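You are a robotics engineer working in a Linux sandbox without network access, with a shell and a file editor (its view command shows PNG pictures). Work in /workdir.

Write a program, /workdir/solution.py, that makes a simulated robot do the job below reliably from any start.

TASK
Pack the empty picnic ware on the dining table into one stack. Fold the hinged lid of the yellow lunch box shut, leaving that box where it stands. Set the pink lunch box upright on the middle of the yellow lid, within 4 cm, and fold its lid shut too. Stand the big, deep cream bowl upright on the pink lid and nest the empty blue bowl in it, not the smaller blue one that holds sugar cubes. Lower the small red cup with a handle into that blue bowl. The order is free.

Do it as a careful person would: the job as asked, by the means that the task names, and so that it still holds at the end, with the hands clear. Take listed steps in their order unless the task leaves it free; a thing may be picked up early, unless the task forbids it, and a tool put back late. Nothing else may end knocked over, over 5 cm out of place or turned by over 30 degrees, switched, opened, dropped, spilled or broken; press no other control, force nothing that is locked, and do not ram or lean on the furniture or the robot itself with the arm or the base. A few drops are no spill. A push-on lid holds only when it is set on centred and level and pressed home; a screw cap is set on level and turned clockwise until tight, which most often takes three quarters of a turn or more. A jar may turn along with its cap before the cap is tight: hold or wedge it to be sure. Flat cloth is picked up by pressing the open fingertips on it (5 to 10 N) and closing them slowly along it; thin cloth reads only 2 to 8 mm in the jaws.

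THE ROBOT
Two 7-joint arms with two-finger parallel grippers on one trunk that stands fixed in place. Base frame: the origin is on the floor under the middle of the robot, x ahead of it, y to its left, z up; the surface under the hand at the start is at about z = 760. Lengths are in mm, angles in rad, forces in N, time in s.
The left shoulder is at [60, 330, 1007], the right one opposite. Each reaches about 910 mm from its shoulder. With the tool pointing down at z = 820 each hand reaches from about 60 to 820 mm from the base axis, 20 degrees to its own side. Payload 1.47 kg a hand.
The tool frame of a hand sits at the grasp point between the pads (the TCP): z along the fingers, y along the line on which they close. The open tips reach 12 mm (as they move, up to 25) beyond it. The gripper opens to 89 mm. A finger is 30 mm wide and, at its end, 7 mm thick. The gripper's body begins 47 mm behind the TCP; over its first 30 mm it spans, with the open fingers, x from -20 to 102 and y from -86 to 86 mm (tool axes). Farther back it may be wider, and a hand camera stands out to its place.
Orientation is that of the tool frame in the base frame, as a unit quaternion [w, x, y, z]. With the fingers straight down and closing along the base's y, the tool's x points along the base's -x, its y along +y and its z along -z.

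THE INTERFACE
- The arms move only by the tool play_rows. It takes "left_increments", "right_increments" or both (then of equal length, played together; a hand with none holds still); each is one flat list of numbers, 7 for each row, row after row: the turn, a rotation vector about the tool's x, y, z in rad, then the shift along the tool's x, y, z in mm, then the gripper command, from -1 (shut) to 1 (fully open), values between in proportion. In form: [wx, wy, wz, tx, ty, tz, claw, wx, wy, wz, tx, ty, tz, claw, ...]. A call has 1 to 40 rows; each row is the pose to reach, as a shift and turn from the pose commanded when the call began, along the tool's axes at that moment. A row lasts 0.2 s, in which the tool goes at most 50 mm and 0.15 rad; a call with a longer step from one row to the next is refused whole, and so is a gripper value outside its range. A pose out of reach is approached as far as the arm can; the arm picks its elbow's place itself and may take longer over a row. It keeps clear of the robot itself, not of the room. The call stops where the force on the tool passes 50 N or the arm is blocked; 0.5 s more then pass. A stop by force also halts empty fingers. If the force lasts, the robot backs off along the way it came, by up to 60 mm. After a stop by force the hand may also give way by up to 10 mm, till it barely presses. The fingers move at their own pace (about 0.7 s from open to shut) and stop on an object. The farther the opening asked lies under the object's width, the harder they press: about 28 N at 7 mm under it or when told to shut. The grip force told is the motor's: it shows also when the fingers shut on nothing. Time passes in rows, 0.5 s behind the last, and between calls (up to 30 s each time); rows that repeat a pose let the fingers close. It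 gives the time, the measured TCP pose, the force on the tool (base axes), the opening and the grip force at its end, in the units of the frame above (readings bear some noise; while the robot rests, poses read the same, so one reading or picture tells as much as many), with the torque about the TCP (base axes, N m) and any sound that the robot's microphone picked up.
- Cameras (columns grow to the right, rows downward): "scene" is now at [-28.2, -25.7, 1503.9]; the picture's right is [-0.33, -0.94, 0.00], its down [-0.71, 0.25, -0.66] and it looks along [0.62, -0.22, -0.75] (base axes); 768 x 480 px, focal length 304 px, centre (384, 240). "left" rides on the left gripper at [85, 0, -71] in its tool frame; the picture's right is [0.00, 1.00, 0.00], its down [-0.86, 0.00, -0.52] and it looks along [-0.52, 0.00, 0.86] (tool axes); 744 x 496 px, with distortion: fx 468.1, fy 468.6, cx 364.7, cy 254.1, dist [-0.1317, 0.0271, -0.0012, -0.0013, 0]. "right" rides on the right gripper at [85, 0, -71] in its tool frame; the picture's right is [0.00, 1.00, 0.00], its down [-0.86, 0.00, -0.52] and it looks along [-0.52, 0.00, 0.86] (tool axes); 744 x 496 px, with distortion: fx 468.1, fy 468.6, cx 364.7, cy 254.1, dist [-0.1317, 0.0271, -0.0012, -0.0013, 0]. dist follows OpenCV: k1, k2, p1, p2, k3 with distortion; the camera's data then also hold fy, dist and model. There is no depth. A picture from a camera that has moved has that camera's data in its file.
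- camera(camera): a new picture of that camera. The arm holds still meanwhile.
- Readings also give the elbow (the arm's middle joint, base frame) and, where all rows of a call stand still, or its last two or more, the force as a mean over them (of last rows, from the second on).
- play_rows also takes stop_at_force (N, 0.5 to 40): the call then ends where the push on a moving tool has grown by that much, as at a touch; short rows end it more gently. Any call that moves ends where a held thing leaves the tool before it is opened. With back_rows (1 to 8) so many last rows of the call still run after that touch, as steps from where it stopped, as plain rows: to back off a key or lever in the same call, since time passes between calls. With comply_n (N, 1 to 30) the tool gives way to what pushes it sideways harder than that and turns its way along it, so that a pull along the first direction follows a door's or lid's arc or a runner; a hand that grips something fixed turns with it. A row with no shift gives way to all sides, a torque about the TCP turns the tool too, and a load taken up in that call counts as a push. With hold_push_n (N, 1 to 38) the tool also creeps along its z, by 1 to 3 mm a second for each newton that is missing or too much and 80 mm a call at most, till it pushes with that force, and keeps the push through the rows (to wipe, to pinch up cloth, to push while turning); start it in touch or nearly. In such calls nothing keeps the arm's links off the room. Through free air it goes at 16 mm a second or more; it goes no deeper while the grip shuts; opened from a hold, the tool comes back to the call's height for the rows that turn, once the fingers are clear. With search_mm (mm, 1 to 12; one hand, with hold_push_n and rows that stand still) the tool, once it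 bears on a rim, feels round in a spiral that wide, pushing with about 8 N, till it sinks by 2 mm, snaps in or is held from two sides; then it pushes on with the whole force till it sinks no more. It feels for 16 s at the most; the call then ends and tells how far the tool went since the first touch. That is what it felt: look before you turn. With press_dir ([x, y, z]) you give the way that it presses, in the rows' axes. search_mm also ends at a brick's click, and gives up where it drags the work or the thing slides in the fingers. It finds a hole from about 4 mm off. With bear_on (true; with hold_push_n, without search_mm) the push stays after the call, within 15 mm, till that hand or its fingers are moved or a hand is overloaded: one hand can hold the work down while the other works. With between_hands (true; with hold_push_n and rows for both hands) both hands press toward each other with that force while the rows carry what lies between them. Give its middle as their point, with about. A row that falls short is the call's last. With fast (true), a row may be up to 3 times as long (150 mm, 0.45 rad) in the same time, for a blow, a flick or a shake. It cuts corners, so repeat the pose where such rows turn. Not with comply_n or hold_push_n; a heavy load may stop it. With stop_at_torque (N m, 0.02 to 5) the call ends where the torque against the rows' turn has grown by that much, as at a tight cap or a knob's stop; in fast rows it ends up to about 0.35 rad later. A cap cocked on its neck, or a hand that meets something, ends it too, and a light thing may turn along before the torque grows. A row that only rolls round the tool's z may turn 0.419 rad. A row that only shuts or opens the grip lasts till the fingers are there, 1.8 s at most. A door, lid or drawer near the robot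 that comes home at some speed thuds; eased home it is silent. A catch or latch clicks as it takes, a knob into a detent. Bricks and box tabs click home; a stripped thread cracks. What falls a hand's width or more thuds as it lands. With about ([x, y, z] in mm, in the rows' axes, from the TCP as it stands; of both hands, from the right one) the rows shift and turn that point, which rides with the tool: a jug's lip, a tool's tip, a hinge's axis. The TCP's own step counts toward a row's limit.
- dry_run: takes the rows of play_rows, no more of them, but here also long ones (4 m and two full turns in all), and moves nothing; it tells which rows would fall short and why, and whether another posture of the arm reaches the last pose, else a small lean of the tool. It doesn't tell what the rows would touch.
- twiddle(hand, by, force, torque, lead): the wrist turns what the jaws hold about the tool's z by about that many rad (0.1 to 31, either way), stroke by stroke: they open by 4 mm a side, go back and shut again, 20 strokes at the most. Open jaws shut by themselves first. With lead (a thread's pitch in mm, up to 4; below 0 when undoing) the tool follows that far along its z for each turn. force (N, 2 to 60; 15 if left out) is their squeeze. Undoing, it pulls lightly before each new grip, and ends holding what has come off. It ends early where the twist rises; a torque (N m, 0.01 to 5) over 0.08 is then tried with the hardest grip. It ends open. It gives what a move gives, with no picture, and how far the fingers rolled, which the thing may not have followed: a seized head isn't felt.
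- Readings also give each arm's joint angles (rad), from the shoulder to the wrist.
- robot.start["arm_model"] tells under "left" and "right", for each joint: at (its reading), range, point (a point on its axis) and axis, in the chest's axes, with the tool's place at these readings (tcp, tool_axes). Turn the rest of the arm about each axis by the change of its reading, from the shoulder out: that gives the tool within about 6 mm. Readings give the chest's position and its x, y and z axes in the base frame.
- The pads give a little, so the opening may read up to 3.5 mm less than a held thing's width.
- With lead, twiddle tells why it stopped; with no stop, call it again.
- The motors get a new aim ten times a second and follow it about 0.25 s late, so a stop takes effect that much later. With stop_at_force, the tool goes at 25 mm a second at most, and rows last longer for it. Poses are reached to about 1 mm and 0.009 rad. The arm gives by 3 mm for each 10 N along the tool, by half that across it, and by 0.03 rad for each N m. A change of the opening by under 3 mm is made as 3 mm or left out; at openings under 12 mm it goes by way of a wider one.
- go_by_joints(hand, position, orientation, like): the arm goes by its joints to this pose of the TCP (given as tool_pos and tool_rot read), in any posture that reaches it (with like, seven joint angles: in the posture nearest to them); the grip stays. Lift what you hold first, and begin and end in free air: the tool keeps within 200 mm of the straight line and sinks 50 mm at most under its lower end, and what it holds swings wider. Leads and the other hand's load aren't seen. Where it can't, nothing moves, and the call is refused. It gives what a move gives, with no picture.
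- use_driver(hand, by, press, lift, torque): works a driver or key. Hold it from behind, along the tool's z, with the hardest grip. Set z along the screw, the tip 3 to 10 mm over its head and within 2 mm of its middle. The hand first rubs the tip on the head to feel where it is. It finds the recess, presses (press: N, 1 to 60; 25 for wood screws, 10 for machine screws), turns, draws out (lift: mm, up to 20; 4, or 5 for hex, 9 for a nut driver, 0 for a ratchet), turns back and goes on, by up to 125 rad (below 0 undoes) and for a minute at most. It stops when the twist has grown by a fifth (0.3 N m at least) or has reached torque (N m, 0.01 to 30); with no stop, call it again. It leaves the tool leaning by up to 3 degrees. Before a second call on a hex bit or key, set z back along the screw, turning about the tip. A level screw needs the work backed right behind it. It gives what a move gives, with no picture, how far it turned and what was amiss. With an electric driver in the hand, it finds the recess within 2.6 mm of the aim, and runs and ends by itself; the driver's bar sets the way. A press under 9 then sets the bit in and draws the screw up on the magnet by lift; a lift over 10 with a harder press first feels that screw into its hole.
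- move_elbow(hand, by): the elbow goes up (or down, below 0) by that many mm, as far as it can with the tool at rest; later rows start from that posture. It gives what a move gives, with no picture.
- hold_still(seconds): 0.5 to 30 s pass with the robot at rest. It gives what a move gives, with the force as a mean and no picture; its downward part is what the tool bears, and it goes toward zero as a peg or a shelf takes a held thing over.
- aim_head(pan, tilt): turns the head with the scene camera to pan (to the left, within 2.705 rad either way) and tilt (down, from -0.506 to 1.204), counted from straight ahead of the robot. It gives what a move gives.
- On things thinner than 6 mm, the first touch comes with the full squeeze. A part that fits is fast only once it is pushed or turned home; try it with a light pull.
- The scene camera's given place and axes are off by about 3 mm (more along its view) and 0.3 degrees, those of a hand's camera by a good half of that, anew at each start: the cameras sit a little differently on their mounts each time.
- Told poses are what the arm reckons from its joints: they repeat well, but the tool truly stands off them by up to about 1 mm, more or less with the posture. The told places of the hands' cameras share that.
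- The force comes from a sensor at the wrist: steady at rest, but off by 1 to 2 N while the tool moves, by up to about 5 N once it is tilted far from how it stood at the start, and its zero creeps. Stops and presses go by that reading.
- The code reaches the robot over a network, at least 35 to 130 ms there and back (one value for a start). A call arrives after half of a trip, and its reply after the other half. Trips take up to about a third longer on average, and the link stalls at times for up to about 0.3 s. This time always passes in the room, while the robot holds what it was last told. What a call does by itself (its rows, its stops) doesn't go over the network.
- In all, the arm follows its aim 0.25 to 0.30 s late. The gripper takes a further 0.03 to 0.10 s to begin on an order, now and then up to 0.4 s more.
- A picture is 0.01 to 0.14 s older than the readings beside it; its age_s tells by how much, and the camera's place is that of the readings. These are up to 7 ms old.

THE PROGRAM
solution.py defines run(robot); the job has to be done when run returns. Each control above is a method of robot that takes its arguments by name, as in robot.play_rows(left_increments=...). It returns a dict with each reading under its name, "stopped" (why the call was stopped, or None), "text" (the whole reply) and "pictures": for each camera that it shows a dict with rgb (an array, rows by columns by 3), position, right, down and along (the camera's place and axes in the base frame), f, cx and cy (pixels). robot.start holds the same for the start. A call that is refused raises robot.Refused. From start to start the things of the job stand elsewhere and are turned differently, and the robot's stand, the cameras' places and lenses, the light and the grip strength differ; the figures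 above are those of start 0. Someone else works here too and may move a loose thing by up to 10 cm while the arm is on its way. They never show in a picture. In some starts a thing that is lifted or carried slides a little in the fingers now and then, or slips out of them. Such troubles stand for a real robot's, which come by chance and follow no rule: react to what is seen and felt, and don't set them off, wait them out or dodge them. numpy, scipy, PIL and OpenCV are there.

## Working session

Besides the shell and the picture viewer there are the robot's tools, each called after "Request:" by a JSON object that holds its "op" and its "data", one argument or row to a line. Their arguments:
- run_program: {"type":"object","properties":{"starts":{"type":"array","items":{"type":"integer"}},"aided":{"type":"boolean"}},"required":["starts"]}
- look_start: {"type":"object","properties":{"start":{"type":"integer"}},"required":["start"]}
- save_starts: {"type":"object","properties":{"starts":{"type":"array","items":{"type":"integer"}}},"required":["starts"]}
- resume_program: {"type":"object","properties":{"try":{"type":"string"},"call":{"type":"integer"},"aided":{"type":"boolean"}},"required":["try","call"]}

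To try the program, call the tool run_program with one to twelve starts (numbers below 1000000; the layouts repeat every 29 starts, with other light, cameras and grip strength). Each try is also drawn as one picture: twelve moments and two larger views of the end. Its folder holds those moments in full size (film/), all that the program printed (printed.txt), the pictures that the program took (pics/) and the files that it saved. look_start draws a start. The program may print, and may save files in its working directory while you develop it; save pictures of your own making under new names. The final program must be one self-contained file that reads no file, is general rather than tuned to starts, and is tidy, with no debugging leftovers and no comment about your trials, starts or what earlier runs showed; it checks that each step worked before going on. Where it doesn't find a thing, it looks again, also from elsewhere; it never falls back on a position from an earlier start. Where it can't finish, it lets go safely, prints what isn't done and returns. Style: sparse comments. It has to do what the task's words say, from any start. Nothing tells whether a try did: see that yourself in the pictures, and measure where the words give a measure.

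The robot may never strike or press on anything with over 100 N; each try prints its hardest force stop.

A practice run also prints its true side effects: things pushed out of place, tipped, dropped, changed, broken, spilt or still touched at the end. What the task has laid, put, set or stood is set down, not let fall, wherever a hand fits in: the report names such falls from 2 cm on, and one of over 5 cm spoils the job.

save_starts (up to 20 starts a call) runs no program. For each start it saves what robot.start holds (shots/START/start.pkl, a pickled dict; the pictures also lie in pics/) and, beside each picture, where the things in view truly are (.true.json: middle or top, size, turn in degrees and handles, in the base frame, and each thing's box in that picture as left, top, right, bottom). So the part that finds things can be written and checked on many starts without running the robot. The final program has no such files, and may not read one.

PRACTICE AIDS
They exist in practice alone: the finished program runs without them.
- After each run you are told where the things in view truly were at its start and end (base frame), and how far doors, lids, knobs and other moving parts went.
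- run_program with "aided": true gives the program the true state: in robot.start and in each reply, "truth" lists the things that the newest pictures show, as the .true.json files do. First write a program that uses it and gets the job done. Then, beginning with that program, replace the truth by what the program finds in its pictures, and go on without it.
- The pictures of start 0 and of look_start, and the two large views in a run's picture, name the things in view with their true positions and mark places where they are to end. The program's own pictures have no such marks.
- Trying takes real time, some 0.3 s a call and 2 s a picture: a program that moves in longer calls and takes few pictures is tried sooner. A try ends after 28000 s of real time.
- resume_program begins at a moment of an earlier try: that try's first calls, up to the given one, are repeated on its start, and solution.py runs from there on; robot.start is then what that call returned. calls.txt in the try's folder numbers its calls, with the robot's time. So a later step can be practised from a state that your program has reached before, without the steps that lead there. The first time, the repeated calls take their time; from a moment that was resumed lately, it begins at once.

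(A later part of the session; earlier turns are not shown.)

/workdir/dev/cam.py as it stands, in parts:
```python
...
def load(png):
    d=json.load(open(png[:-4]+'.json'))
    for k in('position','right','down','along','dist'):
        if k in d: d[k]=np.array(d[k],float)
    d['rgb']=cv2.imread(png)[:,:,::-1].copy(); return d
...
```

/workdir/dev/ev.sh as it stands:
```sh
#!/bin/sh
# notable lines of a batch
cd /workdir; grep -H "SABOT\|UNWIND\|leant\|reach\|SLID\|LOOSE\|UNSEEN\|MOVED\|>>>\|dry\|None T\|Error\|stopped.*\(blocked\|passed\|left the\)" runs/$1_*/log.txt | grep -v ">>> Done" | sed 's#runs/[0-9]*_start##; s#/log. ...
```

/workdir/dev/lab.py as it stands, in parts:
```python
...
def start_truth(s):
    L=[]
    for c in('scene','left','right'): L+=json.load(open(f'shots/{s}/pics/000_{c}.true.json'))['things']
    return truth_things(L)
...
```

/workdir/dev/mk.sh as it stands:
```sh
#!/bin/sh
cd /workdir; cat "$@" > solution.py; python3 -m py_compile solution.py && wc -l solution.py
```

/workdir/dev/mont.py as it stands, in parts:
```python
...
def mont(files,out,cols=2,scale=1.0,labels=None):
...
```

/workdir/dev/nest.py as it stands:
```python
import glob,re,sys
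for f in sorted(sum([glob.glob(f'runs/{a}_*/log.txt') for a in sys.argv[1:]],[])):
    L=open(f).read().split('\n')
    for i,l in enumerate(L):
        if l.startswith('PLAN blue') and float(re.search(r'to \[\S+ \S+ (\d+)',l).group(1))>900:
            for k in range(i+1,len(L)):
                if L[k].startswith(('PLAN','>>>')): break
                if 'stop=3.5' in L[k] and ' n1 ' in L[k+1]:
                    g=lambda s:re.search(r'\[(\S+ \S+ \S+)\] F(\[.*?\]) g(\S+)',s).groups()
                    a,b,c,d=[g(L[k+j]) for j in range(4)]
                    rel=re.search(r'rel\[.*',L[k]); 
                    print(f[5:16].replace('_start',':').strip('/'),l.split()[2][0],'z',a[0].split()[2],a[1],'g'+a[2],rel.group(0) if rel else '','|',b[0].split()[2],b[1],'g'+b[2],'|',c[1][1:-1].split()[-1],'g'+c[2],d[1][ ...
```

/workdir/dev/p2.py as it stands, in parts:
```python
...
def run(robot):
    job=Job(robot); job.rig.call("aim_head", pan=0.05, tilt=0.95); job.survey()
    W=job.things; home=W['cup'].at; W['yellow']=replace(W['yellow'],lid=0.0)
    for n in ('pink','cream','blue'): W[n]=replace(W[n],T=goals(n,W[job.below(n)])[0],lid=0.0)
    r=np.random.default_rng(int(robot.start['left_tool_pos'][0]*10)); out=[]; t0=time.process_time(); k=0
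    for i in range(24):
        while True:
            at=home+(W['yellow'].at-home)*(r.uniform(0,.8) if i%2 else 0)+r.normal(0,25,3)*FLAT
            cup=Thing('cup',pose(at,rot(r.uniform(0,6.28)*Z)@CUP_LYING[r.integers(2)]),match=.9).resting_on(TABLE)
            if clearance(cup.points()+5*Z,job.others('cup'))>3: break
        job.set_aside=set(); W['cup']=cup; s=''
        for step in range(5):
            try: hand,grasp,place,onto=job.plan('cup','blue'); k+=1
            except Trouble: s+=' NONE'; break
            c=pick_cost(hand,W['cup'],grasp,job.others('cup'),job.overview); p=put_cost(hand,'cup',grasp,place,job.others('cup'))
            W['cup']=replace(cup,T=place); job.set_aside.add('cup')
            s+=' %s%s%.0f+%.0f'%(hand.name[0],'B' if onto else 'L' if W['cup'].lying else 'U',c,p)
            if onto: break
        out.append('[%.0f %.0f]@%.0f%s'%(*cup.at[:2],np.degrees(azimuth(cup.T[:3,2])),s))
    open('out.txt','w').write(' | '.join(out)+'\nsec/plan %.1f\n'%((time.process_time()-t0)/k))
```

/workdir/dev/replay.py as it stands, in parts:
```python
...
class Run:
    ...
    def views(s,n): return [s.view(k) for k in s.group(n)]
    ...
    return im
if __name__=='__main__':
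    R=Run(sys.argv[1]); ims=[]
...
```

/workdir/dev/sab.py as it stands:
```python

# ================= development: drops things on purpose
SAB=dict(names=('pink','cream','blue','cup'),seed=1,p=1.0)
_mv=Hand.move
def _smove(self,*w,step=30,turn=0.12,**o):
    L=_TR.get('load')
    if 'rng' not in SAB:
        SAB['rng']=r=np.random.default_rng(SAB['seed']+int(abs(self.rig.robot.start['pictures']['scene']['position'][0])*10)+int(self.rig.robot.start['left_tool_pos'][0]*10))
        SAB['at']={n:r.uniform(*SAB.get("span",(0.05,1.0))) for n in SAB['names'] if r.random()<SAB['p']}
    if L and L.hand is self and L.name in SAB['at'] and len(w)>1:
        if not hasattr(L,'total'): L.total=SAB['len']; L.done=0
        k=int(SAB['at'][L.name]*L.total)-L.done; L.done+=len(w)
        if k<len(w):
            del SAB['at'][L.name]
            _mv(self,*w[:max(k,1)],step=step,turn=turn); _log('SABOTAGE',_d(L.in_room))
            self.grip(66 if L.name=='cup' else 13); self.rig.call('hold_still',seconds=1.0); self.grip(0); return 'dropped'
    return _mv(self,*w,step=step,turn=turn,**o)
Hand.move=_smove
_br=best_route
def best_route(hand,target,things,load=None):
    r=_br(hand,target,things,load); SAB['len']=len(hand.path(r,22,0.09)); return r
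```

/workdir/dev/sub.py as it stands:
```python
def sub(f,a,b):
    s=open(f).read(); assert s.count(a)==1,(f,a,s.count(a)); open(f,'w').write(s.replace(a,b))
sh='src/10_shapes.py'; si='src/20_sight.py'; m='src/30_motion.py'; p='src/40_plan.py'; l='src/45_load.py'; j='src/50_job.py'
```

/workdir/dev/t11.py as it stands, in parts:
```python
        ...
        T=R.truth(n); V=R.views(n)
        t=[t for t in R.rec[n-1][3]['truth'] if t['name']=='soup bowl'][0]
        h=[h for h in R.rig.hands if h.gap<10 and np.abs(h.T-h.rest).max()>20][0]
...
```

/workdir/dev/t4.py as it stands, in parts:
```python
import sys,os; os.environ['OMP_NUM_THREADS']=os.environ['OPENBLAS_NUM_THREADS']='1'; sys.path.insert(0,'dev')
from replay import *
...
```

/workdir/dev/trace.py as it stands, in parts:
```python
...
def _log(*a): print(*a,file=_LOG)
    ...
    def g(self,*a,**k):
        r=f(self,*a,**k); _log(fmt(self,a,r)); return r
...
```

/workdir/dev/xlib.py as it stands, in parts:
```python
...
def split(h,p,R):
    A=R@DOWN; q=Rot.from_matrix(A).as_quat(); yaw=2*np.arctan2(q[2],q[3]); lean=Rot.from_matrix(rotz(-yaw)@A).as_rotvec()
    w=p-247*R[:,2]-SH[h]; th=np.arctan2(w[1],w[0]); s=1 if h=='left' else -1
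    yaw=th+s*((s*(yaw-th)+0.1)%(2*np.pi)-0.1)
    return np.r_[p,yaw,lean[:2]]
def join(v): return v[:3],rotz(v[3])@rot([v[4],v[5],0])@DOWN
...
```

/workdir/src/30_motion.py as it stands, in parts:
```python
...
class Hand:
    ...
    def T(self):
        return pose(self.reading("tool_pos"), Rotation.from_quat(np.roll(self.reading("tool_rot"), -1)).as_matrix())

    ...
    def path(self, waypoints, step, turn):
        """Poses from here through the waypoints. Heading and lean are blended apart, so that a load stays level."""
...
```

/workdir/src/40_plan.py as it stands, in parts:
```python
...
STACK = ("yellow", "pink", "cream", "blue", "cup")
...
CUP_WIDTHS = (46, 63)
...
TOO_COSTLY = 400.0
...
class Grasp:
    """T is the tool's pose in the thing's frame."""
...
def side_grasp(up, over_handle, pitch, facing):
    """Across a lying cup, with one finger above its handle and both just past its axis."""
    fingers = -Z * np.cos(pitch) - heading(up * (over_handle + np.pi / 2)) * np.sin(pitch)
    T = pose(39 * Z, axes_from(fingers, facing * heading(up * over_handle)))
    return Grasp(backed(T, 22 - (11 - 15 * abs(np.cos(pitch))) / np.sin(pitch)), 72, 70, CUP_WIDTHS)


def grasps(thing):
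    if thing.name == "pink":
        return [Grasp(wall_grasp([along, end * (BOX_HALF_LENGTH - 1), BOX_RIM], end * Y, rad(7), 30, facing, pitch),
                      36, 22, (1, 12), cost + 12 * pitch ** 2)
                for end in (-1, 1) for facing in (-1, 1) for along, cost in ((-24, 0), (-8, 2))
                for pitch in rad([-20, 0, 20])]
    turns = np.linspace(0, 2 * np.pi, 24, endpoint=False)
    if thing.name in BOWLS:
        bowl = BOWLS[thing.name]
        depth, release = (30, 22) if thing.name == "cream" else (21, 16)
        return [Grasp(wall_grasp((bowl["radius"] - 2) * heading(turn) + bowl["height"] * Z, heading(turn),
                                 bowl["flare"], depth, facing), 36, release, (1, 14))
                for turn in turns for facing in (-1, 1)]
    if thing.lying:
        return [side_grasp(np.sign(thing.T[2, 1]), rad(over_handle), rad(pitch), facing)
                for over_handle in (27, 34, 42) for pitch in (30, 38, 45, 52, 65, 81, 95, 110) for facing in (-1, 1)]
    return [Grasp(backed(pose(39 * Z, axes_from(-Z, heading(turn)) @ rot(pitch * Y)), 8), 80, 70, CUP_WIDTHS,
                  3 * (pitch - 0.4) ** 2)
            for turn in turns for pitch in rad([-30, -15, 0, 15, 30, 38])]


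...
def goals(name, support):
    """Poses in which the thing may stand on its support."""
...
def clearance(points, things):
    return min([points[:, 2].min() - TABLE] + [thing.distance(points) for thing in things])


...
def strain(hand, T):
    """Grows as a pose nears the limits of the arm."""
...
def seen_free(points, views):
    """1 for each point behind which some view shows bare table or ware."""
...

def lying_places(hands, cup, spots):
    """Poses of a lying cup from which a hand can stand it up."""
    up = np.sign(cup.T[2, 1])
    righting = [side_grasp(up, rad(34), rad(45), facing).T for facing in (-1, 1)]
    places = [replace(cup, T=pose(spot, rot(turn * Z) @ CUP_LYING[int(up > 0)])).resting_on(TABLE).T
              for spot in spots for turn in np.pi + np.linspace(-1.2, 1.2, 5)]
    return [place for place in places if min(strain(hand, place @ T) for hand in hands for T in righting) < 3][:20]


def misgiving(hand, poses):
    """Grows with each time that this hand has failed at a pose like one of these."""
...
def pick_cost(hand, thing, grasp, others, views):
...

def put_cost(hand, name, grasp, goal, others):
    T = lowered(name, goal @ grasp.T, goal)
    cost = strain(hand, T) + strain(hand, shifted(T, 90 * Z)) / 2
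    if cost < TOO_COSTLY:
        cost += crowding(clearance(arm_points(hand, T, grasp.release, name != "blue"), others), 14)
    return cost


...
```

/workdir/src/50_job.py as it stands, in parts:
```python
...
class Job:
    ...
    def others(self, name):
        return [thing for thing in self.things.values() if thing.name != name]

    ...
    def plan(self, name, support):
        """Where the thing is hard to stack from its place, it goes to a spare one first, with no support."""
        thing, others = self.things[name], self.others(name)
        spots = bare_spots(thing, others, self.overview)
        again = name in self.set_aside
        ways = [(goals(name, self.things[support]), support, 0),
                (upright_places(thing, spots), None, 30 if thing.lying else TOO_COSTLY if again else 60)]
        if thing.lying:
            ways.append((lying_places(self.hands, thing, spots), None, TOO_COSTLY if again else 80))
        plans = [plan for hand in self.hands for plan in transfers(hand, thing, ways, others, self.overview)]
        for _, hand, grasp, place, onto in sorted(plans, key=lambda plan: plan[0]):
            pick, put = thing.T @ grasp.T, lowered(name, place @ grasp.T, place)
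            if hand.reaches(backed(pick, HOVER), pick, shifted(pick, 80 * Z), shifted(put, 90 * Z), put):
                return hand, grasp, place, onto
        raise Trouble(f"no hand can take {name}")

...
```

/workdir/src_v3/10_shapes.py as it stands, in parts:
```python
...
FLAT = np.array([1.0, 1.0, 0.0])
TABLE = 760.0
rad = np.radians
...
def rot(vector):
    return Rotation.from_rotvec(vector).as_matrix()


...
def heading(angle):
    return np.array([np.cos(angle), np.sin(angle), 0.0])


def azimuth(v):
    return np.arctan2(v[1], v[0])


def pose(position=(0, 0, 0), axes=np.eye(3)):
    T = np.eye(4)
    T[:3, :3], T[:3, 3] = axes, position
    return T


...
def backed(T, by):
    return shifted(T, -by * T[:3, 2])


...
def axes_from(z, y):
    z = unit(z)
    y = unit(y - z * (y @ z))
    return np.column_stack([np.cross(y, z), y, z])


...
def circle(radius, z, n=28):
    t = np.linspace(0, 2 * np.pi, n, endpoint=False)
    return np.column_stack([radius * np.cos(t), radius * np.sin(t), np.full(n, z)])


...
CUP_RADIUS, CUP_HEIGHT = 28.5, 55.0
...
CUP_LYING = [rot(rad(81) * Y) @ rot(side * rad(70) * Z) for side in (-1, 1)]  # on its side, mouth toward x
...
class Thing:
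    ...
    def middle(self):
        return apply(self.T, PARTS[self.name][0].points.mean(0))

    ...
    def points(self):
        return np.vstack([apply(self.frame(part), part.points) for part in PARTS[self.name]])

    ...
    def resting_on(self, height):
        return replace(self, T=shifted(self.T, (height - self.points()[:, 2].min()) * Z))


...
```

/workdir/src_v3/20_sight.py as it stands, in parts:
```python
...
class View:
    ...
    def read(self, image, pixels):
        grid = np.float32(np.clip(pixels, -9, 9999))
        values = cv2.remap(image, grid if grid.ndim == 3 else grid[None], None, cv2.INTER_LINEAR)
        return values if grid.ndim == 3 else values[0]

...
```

```bash
cd /workdir && python3 dev/nest.py 026; dev/ev.sh 026 | grep -v "cream None" | uniq | head -40
```

```text
026:76 l z 1002 [-0.3, 0.7, -1.4] g6.1 rel[-0 0 1] t14 | 1002 [0.8, -0.2, 1.5] g15.7 | -0.2 g16.0 -0.1
026:77 r z 1001 [-0.2, -0.3, -1.1] g6.1 rel[-1 0 2] t14 | 1002 [1.3, 0.7, 1.8] g15.7 | 0.2 g16.0 0.0
026:78 r z 1002 [-0.4, -0.2, -1.3] g6.0 rel[-0 -1 1] t14 | 1003 [1.0, 0.4, 1.5] g15.6 | 0.3 g16.0 0.1
026:79 l z 1002 [-0.4, 0.1, -1.2] g5.3 rel[-1 1 0] t14 | 1002 [0.2, -0.6, 0.2] g15.6 | 0.0 g16.0 0.0
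026:80 r z 1000 [-0.2, 0.0, -1.3] g6.1 rel[0 -0 1] t14 | 1001 [1.1, 0.7, 1.1] g15.7 | 0.2 g16.0 -0.4
026:81 r z 1004 [-0.8, -0.4, -1.1] g2.8 rel[-1 -1 4] t13 | 1004 [0.7, 0.6, 0.6] g15.6 | -0.4 g16.0 -0.3
026:82 r z 1000 [-0.9, 0.5, -1.1] g3.5 rel[-0 -0 1] t13 | 999 [1.3, 1.1, -0.2] g15.7 | -0.3 g16.1 -0.2
026:83 r z 1002 [-0.4, 0.5, -0.5] g4.3 rel[-0 1 1] t13 | 1000 [1.3, 0.8, 0.1] g15.6 | -0.2 g16.1 0.0
026:84 r z 1008 [-0.4, -0.1, -1.8] g2.8 rel[1 0 7] t13 | 1008 [-0.7, -0.3, -0.5] g16.0 | -0.4 g16.0 -0.4
026:85 r z 1002 [-0.1, 0.2, -1.8] g6.0 rel[0 -0 0] t14 | 1002 [1.3, 0.8, 0.8] g15.6 | -0.2 g16.0 0.0
026:86 r z 1001 [0.4, -0.7, -1.2] g5.2 rel[-0 -1 0] t13 | 1000 [1.3, 0.2, 1.5] g15.6 | -0.1 g16.0 -0.3
026:87 r z 1008 [0.6, -0.1, -1.9] g6.1 rel[1 -0 0] t14 | 1008 [0.6, 0.0, -0.7] g15.9 | -0.7 g15.9 -0.5
78: see #68 pink None T[494 -199 856] y-2 lid-0 t0
78: see #113 cup None T[622 284 786] t25 y-24
78:>>> lower the cup into the blue bowl: cup isn't where it seemed to be
79:   #70 t132 r n9 [434 -218 1015] F[0.1, -0.1, -3.8] g5.6   +4.2s rel[2 1 9] t2 SLID
79:   #73 t134 r n9 [343 -176 1022] F[0.5, -0.5, -3.5] g5.6   +6.8s rel[1 1 9] t1 SLID
79:   #76 t135 r n1 [343 -176 1024] F[0.3, -0.1, -3.6] g5.6   +7.8s rel[1 0 8] t1 SLID
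84:   #95 t167 r n18 [458 -62 1106] F[-0.5, -0.7, -2.3] g2.8   +6.0s rel[1 1 8] t5 SLID
84:   #98 t170 r n10 [378 -215 1114] F[0.0, -0.4, -2.5] g2.8   +8.8s rel[0 0 9] t14 SLID
84:   #101 t171 r n1 [379 -215 1114] F[-0.4, -0.4, -2.4] g2.8   +9.9s rel[1 0 9] t14 SLID
84: near #114 cup[650 283 778] t81 y73 m84 T[652 280 779] t84 y72 MOVED
84: UNWIND left 806, 1.428] right_elbow: [-21.9, -295.0, 1291.1] chest position: [-0.1, 0.1, 1007.0] chest axes: [[1.0, 0.0001, 0.0001], [-0.0001, 1.0, -0.0001], [-0.0001, 0.0001, 1.0]] head
87:   #29 t69 r n5 [296 -5 829] F[0.6, 0.3, -3.0] g5.2   +1.5s rel[1 -1 10] t6 SLID
87:   #32 t74 r n17 [403 -61 920] F[0.3, 0.6, -2.3] g5.2   +5.8s rel[1 -2 9] t5 SLID
87:   #35 t76 r n9 [463 -96 918] F[0.5, 0.2, -2.4] g5.2   +8.4s rel[1 -1 10] t4 SLID
87:   #39 t80 r n17 [462 -94 872] F[0.3, 0.1, -1.1] g4.9 stop=3.5 stopped in row 13 (right hand): TOUCH +12.6s rel[-0 -1 10] t0 SLID
87: near #63 cream[731 -224 795] t0 m66 T[717 -210 796] t0 MOVED
87: near #66 cream[719 -215 796] t0 m92 T[718 -210 795] t0 MOVED
```

```bash
cd /workdir && grep -A34 -m1 "PLAN cup" runs/026_start84/log.txt | cut -c1-175; echo; grep -A16 -m1 "PLAN cup" runs/026_start78/log.txt | cut -c1-175; echo; grep -A12 -m1 "PLAN cream" runs/026_start87/log.txt | cut -c1-175;  grep -B6 -A3 "pink None" runs/026_start78/log.txt | cut -c1-150
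```

```text
PLAN cup left at [679 173 807] z [ 0.2   0.17 -0.97] x [0.73 0.63 0.26] cost 2.7 to [431 -191 964] z [ 0.2  -0.17 -0.97] cost 6.3
   #110 t191 l n21 [657 154 912] F[-0.5, 0.0, -1.6] g80.1  
 near #111 cup[701 185 787] t0 y41 m99 T[698 183 788] t0 y40 
   #112 t193 l n5 [676 163 850] F[-0.3, -0.1, -1.3] g80.1  
 see #114 cup[650 283 778] t81 y73 m84 T[652 280 779] t84 y72
 near #114 cup[650 283 778] t81 y73 m84 T[652 280 779] t84 y72 MOVED
   #115 t197 l n4 [664 152 914] F[-0.5, -0.4, -0.8] g80.1  
PLAN cup left at [648 263 799] z [ 0.5  -0.   -0.87] x [ 0.84 -0.25  0.48] cost 13.2 to [377 84 799] z [-0.07 -0.49 -0.87] cost 1.9
   #116 t202 l n21 [594 263 895] F[0.2, -0.4, -1.7] g72.0  
 near #117 cup[654 278 778] t81 y79 m93 T[652 280 779] t84 y72 
   #118 t204 l n5 [632 256 839] F[-0.2, -0.1, -2.1] g72.0  
 near #119 cup[654 279 778] t81 y77 m93 T[652 280 779] t84 y72 
   #120 t205 l n1 [633 259 836] F[-0.1, 0.2, -2.6] g72.0  
   #121 t207 l n9 [652 258 799] F[0.0, -0.1, -2.0] g72.0 stop=4.0 
   #122 t209 l n1 [652 259 799] F[0.0, -0.2, -2.1] g57.7  
   #123 t210 l n5 [652 259 830] F[-0.1, 0.2, -2.8] g57.7   +1.6s rel[0 0 -1] t84
 held #125 cup[654 278 811] t83 y77 m88 T[652 279 811] t84 y72 
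   #126 t215 l n18 [446 131 899] F[1.2, 0.7, -0.9] g57.7   +6.0s rel[0 0 -1] t82
 held #128 cup[463 134 881] t82 y6 m85 T[464 137 879] t82 y0 
   #129 t218 l n10 [380 86 835] F[1.0, 0.7, -0.4] g57.7   +8.8s rel[1 0 -0] t81
 held #131 cup[397 80 817] t81 y-24 m92 T[399 81 815] t81 y-30 
   #132 t218 l n1 [379 85 836] F[1.1, 0.7, 0.0] g57.7   +9.8s rel[1 0 -1] t80
   #133 t221 l n17 [380 86 801] F[0.7, 0.6, -0.3] g57.7 stop=3.5 stopped in row 11 (left hand): TOUCH +12.6s rel[0 0 -1] t83
   #134 t222 l n1 [380 86 801] F[0.7, 0.6, 0.5] g70.0  
   #135 t224 l n7 [384 107 834] F[1.1, 0.5, 1.1] g70.0  
   #136 t226 l n4 [389 131 872] F[1.1, 0.5, 0.7] g70.0  
   #137 t234 l n40 [310 501 1189] F[0.5, 0.6, -0.4] g70.0  
 see #140 cup[396 82 778] t81 y-23 m83 T[398 81 779] t84 y-29
 see #140 blue[440 -198 943] t0 m92 T[439 -199 944] t0
PLAN cup left at [367 64 802] z [ 0.37  0.6  -0.71] x [-0.06 -0.75 -0.66] cost 30.5 to [428 -181 974] z [ 0.15 -0.6  -0.79] cost 17.6
   #141 t245 l n38 [327 -1 880] F[-1.7, -0.4, -1.2] g72.8  
 near #142 cup[397 78 778] t81 y-25 m91 T[398 81 779] t84 y-29 
   #143 t247 l n5 [349 34 834] F[-1.8, -1.1, -1.7] g72.8  
 near #144 cup[396 79 778] t81 y-23 m91 T[398 81 779] t84 y-29 
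   #145 t248 l n1 [352 37 833] F[-1.6, -0.9, -1.6] g72.8  

PLAN cup left at [692 247 807] z [ 0.25 -0.07 -0.97] x [ 0.93 -0.25  0.26] cost 2.4 to [487 -191 964] z [ 0.13 -0.22 -0.97] cost 8.5
   #109 t204 l n26 [665 255 913] F[0.5, 0.1, 0.2] g80.0  
 near #110 cup[713 238 787] t0 y-15 m99 T[710 242 788] t0 y-16 
   #111 t205 l n5 [680 247 850] F[0.1, -0.3, -0.1] g80.0  
 see #113 cup None T[622 284 786] t25 y-24
>>> lower the cup into the blue bowl: cup isn't where it seemed to be
   #114 t213 l n28 [311 502 1189] F[0.2, -0.4, -0.2] g80.0  
 see #117 cup[623 294 787] t17 y-29 m91 T[625 291 786] t17 y-28
 see #117 blue[492 -201 943] t0 m90 T[490 -202 944] t0
PLAN cup left at [611 301 811] z [-0.07 -0.04 -1.  ] x [ 0.73 -0.69 -0.03] cost 3.7 to [484 -193 964] z [ 0.15 -0.21 -0.97] cost 11.0
   #118 t224 l n30 [619 306 919] F[-0.3, -0.4, -0.4] g80.0  
 near #119 cup[627 286 787] t17 y-29 m99 T[625 291 786] t17 y-28 
   #120 t226 l n5 [618 295 857] F[0.3, -0.7, -0.3] g80.0  
 near #121 cup[627 285 787] t17 y-28 m86 T[625 291 786] t17 y-28 
   #122 t227 l n1 [618 294 853] F[0.2, -0.5, 0.2] g80.0  
   #123 t229 l n9 [615 293 811] F[0.2, -0.7, 0.0] g80.0 stop=4.0 
   #124 t231 l n1 [615 293 811] F[0.0, -0.7, 0.1] g57.2  

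PLAN cream right at [625 -344 825] z [ 0.24  0.14 -0.96] x [ 0.5  -0.87  0.  ] cost 1.7 to [417 -238 976] z [ 0.24  0.14 -0.96] cost 0.8
   #59 t121 r n16 [599 -359 932] F[1.0, 0.1, -0.6] g36.0  
 near #60 cream[698 -305 796] t0 m93 T[696 -302 795] t0 
   #61 t123 r n5 [616 -352 868] F[1.1, 0.2, -0.4] g36.0  
 see #63 cream[731 -224 795] t0 m66 T[717 -210 796] t0
 near #63 cream[731 -224 795] t0 m66 T[717 -210 796] t0 MOVED
   #64 t124 r n4 [600 -362 930] F[1.2, 0.0, -1.1] g36.0  
PLAN cream right at [661 -264 825] z [ 0.24  0.14 -0.96] x [ 0.5  -0.87  0.  ] cost 1.9 to [417 -238 976] z [ 0.24  0.14 -0.96] cost 0.8
   #65 t128 r n13 [636 -279 932] F[1.1, 0.3, -0.2] g36.0  
 near #66 cream[719 -215 796] t0 m92 T[718 -210 795] t0 MOVED
PLAN cream right at [661 -272 825] z [ 0.19  0.19 -0.96] x [ 0.71 -0.71  0.  ] cost 2.0 to [414 -232 976] z [ 0.25  0.12 -0.96] cost 0.8
   #67 t132 r n13 [638 -295 930] F[1.2, 0.2, -1.0] g36.0  
 near #68 cream[721 -213 796] t0 m92 T[718 -210 795] t0 
 near #62 cream[691 -291 796] t0 m93 T[689 -291 795] t0 
   #63 t130 r n1 [610 -338 865] F[0.3, 0.3, -0.1] g36.0  
   #64 t132 r n9 [621 -332 825] F[0.4, 0.0, 0.3] g36.0 stop=4.0 
   #65 t133 r n1 [621 -331 825] F[-0.1, 1.3, 0.0] g6.0  
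   #66 t135 r n5 [621 -332 857] F[0.4, -0.1, -3.6] g6.0   +1.6s rel[0 1 1] t1
 held #68 cream[692 -293 829] t0 m66 T[690 -293 826] t1 
 see #68 pink None T[494 -199 856] y-2 lid-0 t0
   #69 t138 r n9 [549 -295 1011] F[0.4, -0.2, -3.1] g6.0   +5.0s rel[0 1 2] t1
 held #71 cream[621 -256 983] t1 m65 T[618 -256 980] t1 
   #72 t141 r n9 [425 -239 1010] F[0.3, 0.0, -3.5] g6.0   +7.8s rel[0 1 2] t2
```

```bash
cd /workdir && cat > dev/pic.py <<'E'
import sys; sys.path.insert(0,'dev')
from replay import *
ims=[];lab=[]
for a in sys.argv[2:]:
    d,ns=a.split(':'); R=Run(d)
    for n in map(int,ns.split(',')): ims.append(R.files[n]); lab.append(f'{d} #{n} t{R.rec[n-1][3]["t"]:.1f}')
mont(ims,'view/a.png',int(sys.argv[1]),0.62,lab)
E
python3 dev/pic.py 3 026_start78:112,113,115 026_start84:113,114,116
```

```text
Traceback (most recent call last):
  File "/workdir/dev/pic.py", line 6, in <module>
    for n in map(int,ns.split(',')): ims.append(R.files[n]); lab.append(f'{d} #{n} t{R.rec[n-1][3]["t"]:.1f}')
                                                ~~~~~~~^^^
KeyError: 116
```

View /workdir/view/a.png

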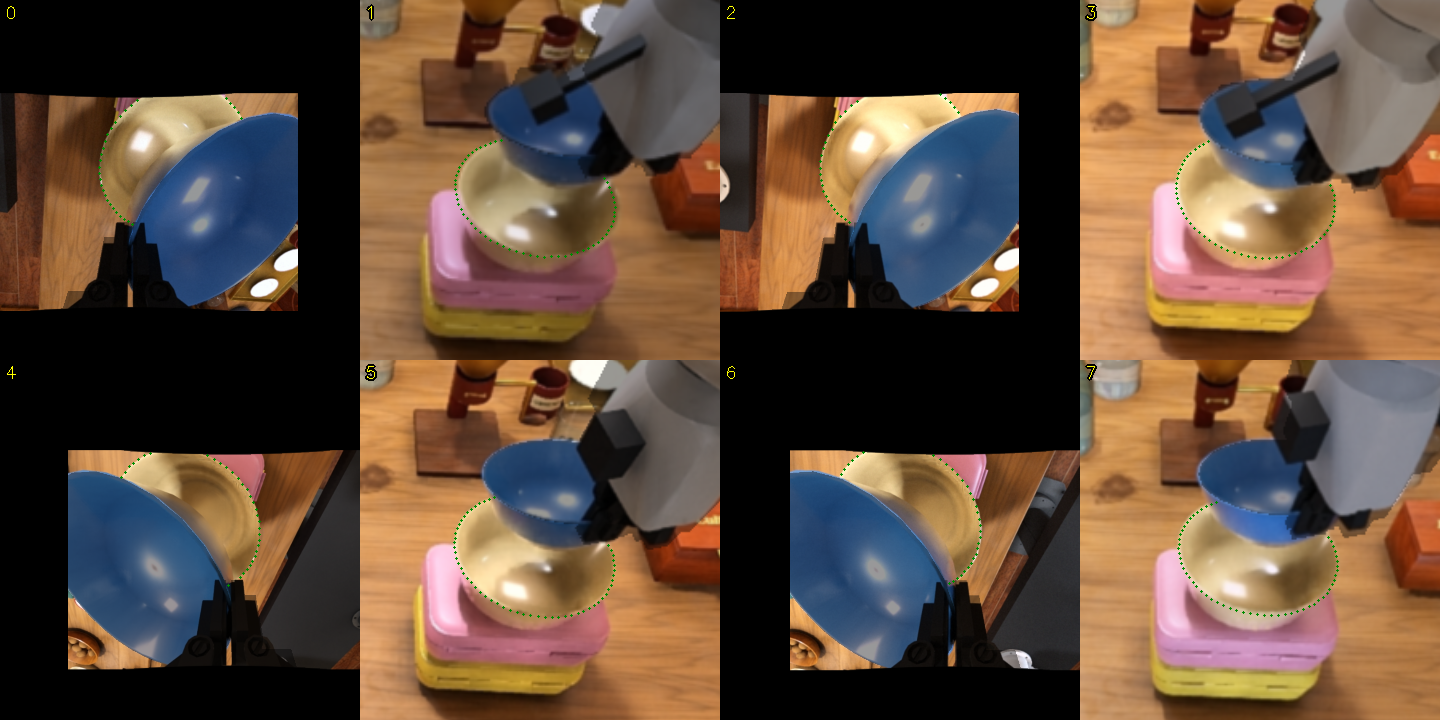

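```bash
cd /workdir && python3 dev/pic.py 3 026_start78:110,112,113 026_start84:111,113,114; grep -A30 -m1 "#145" runs/026_start84/log.txt | cut -c1-175
```

```text
   #145 t248 l n1 [352 37 833] F[-1.6, -0.9, -1.6] g72.8  
   #146 t250 l n9 [367 62 802] F[-2.0, -0.6, -1.6] g72.8 stop=4.0 
   #147 t252 l n1 [367 62 802] F[-1.6, -0.6, -1.4] g57.1  
   #148 t254 l n5 [367 62 834] F[-1.5, -0.3, -2.7] g57.1   +1.6s rel[-0 -0 -1] t84
 held #150 cup[395 79 807] t79 y-24 m92 T[396 81 811] t84 y-30 
   #151 t258 l n18 [391 -38 1075] F[-0.7, 0.0, -1.5] g57.1   +6.0s rel[-0 -0 0] t51
 held #153 cup[412 -35 1039] t46 y-27 m95 T[413 -31 1040] t51 y-30 
   #154 t261 l n12 [427 -180 1074] F[1.1, 0.7, -0.5] g56.8   +9.2s rel[1 0 0] t5
 held #156 cup[446 -201 1044] t0 y-22 m96 T[447 -198 1042] t5 y-23 
   #157 t262 l n1 [429 -186 1075] F[1.3, 0.5, -1.0] g56.8   +10.3s rel[0 0 1] t5
   #158 t268 l n32 [430 -186 980] F[0.8, 0.6, 0.7] g56.8 stop=3.5 stopped in row 27 (left hand): TOUCH +16.2s rel[0 0 -0] t5
   #159 t269 l n1 [430 -186 980] F[1.1, 0.4, 0.2] g69.7  
   #160 t271 l n7 [423 -164 1012] F[1.0, 0.6, 0.0] g69.7  
   #161 t272 l n4 [417 -138 1050] F[0.5, 0.3, -0.3] g69.7  
   #162 t280 l n30 [312 500 1188] F[0.9, 0.2, -0.4] g69.7  
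 UNWIND left 806, 1.428] right_elbow: [-21.9, -295.0, 1291.1] chest position: [-0.1, 0.1, 1007.0] chest axes: [[1.0, 0.0001, 0.0001], [-0.0001, 1.0, -0.0001], [-0.0001, 0.0001
 see #166 cup[452 -201 945] t0 y-26 m86 T[451 -201 947] t0 y-23
>>> Done.
```

View /workdir/view/a.png

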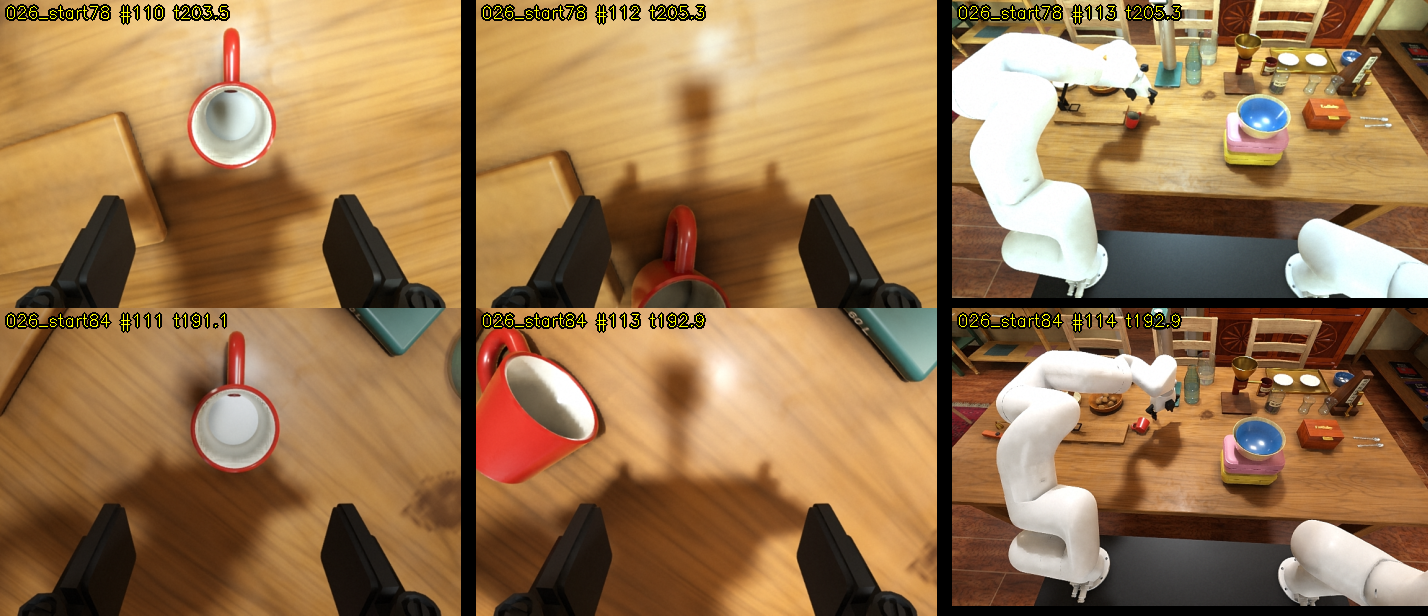

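```bash
cd /workdir && cat > dev/t12.py <<'E'
import sys,os; os.environ['OMP_NUM_THREADS']=os.environ['OPENBLAS_NUM_THREADS']='1'; sys.path.insert(0,'dev')
from replay import *
import re
from multiprocessing import Pool
cv2.setNumThreads(1)
Hand.reaches=lambda *a:True
def one(d):
    R=Run(d); s=int(d.split('start')[1]); th=start_truth(s%29); L=open(d+'/log.txt').read()
    n=int(re.findall(r'see #(\d+) cup',L[:L.index('PLAN cup')])[-1])
    job=Job.__new__(Job); job.overview=R.views(n); job.rig=R.rig; job.hands=R.rig.hands
    t=[t for t in R.rec[n-1][3]['truth']+R.rec[n-3][3]['truth'] if t['name']=='soup bowl'][0]
    W={'yellow':Thing('yellow',pose(np.array(t['centre'])*FLAT+TABLE*Z))}
    for a,b in zip(STACK[:3],STACK[1:4]): W[b]=Thing(b,goals(b,W[a])[0])
    job.things=W; r=np.random.default_rng(s); out=[]
    for i in range(6):
        while True:
            at=th['cup']['p']*FLAT+heading(r.uniform(0,6.28))*r.uniform(80,120)
            cup=Thing('cup',pose(at,rot(r.uniform(0,6.28)*Z)@CUP_LYING[r.integers(2)]),match=.9).resting_on(TABLE)
            if clearance(cup.points()+5*Z,job.others('cup'))>3 and seen_free(cup.middle*FLAT+circle(55,TABLE,12),job.overview).mean()>.9: break
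        job.set_aside=set(); W['cup']=cup; s_=''; worst=0
        for step in range(4):
            try: hand,grasp,place,onto=job.plan('cup','blue')
            except Trouble: s_+=' NONE'; break
            c=pick_cost(hand,W['cup'],grasp,job.others('cup'),job.overview); p=put_cost(hand,'cup',grasp,place,job.others('cup'))
            W['cup']=replace(cup,T=place); job.set_aside.add('cup'); worst=max(worst,c)
            s_+=' %s%s%.0f+%.0f'%(hand.name[0],'B' if onto else 'L' if W['cup'].lying else 'U',c,p)
            if onto: break
        else: s_+=' NONE'
        out.append((worst,'%d [%.0f %.0f]@%.0f h%.0f%s'%(s,*cup.middle[:2],np.degrees(azimuth(cup.T[:3,2])),np.degrees(azimuth(cup.T[:3,0])),s_)))
    return out
if __name__=='__main__':
    ds=[d for d in sorted(glob.glob('runs/02[26]_*'))]
    with Pool(2) as P: A=sum(P.map(one,ds),[])
    print(len(A),'none',sum('NONE' in a for _,a in A),'costly',sum(w>60 for w,_ in A))
    print('\n'.join(a for w,a in A if 'NONE' in a or w>60))
E
time timeout 570 python3 dev/t12.py
```

```text
120 none 10 costly 4
74 [761 348]@93 h179 NONE
75 [805 245]@126 h-147 lB70+17
76 [730 80]@-94 h179 NONE
77 [752 130]@88 h174 NONE
77 [801 78]@-106 h168 NONE
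79 [628 274]@-28 h-115 lL15+2 lL15+2 lL15+2 lL15+2 NONE
79 [629 283]@-45 h-131 lL14+2 lL15+2 lL15+2 lL15+2 NONE
80 [639 384]@105 h-168 lB70+28
82 [874 381]@78 h165 NONE
83 [467 381]@-40 h-127 lB67+12
86 [762 203]@-139 h135 lB60+18
86 [899 381]@123 h-150 NONE
86 [885 358]@-84 h2 NONE
86 [883 404]@131 h-142 NONE
real	1m51.902s
user	3m33.368s
sys	0m0.835s
```

```bash
cd /workdir && python3 - <<'E'
exec(open('dev/sub.py').read())
sub(p,'''def grasps(thing):''','''def end_grasp(up, lean, facing):
    """Between the foot and the rim of a lying cup. It only serves to lay the cup elsewhere."""
    T = pose(CUP_HEIGHT / 2 * Z, axes_from(-heading(up * (rad(110) + lean)), facing * Z))
    return Grasp(backed(T, 17), 76, 70, CUP_WIDTHS, 15)


def grasps(thing):''')
sub(p,'''        return [side_grasp(np.sign(thing.T[2, 1]), rad(over_handle), rad(pitch), facing)
                for over_handle in (27, 34, 42) for pitch in (30, 38, 45, 52, 65, 81, 95, 110) for facing in (-1, 1)]
''','''        up = np.sign(thing.T[2, 1])
        across = [side_grasp(up, rad(over_handle), rad(pitch), facing) for over_handle in (27, 34, 42)
                  for pitch in (30, 38, 45, 52, 65, 81, 95, 110) for facing in (-1, 1)]
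        return across + [end_grasp(up, lean, facing) for lean in rad([-35, -18, 0, 18, 35]) for facing in (-1, 1)]
''')
sub(p,'''def lying_places(hands, cup, spots):
    """Poses of a lying cup from which a hand can stand it up."""
    up = np.sign(cup.T[2, 1])
    righting = [side_grasp(up, rad(34), rad(45), facing).T for facing in (-1, 1)]
    places = [replace(cup, T=pose(spot, rot(turn * Z) @ CUP_LYING[int(up > 0)])).resting_on(TABLE).T
              for spot in spots for turn in np.pi + np.linspace(-1.2, 1.2, 5)]
    return [place for place in places if min(strain(hand, place @ T) for hand in hands for T in righting) < 3][:20]


''','')
sub(p,'''def put_cost(''','''def lying_places(hands, cup, spots, others, views):
    """Poses of a lying cup from which a hand can best stand it up."""
    up = np.sign(cup.T[2, 1])
    righting = [side_grasp(up, rad(34), rad(45), facing) for facing in (-1, 1)]
    laid = [replace(cup, T=pose(spot, rot(turn * Z) @ CUP_LYING[int(up > 0)])).resting_on(TABLE)
            for spot in spots[:16] for turn in np.pi + np.linspace(-1.2, 1.2, 5)]
    laid.sort(key=lambda cup: min(pick_cost(hand, cup, grasp, others, views) for hand in hands for grasp in righting))
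    return [cup.T for cup in laid[:10]]


def put_cost(''')
sub(j,'''            ways.append((lying_places(self.hands, thing, spots), None, TOO_COSTLY if again else 80))
''','''            places = lying_places(self.hands, thing, spots, others, self.overview)
            ways.append((places, None, TOO_COSTLY if again else 80))
''')
E
sed -i "s/'B' if onto else/('e' if grasp.cost==15 else '')+('B' if onto else/; s/else 'U',c,p)/else 'U'),c,p)/; s/or w>60))/or w>60 or 'eL' in a))/" dev/t12.py; time timeout 570 python3 dev/t12.py
```

```text
120 none 2 costly 4
62 [678 70]@-79 h-166 leL25+1 lB27+18
64 [720 229]@-5 h-92 leL22+2 lB27+17
70 [688 117]@75 h161 leL25+2 lB27+18
73 [695 273]@-93 h-179 leL25+1 lB27+17
74 [761 348]@93 h179 leL24+2 lB27+17
75 [805 245]@126 h-147 lB70+17
75 [817 316]@-33 h-120 leL30+2 lB29+17
76 [730 80]@-94 h179 leL35+2 lB29+17
77 [752 130]@88 h174 leL25+2 lB27+17
77 [698 252]@-72 h-158 leL21+1 lB27+17
77 [801 78]@-106 h168 leL40+2 lB27+17
78 [782 166]@-27 h-114 leL32+2 lB27+18
80 [639 384]@105 h-168 lB70+28
82 [874 381]@78 h165 leL33+6 lB27+17
82 [660 447]@81 h167 leL20+1 lB27+17
82 [733 488]@52 h139 leL22+1 lB27+17
83 [467 381]@-40 h-127 lB67+12
84 [683 232]@-58 h-145 leL23+1 lB27+18
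86 [762 203]@-139 h135 lB60+18
86 [899 381]@123 h-150 NONE
86 [885 358]@-84 h2 leL56+6 lB27+18
86 [883 404]@131 h-142 NONE
real	2m39.395s
user	4m55.323s
sys	0m0.813s
```

```bash
cd /workdir && cat > dev/sab_end.py <<'E'

SAB.update(names=('cup',),seed=7,span=(0.15,0.5))
_gr=grasps
def grasps(thing):
    G=_gr(thing)
    if thing.name=='cup' and thing.lying and not SAB.get('ended'): return [g for g in G if g.cost==15]
    return G
_st=Job.set_down
def _sd(self,load,place,support):
    if load.grasp.cost==15: SAB['ended']=True; _log('END GRASP')
    return _st(self,load,place,support)
Job.set_down=_sd
E
dev/mk.sh src/*.py dev/trace.py dev/sab.py dev/sab_end.py
```

```text
1449 solution.py
```

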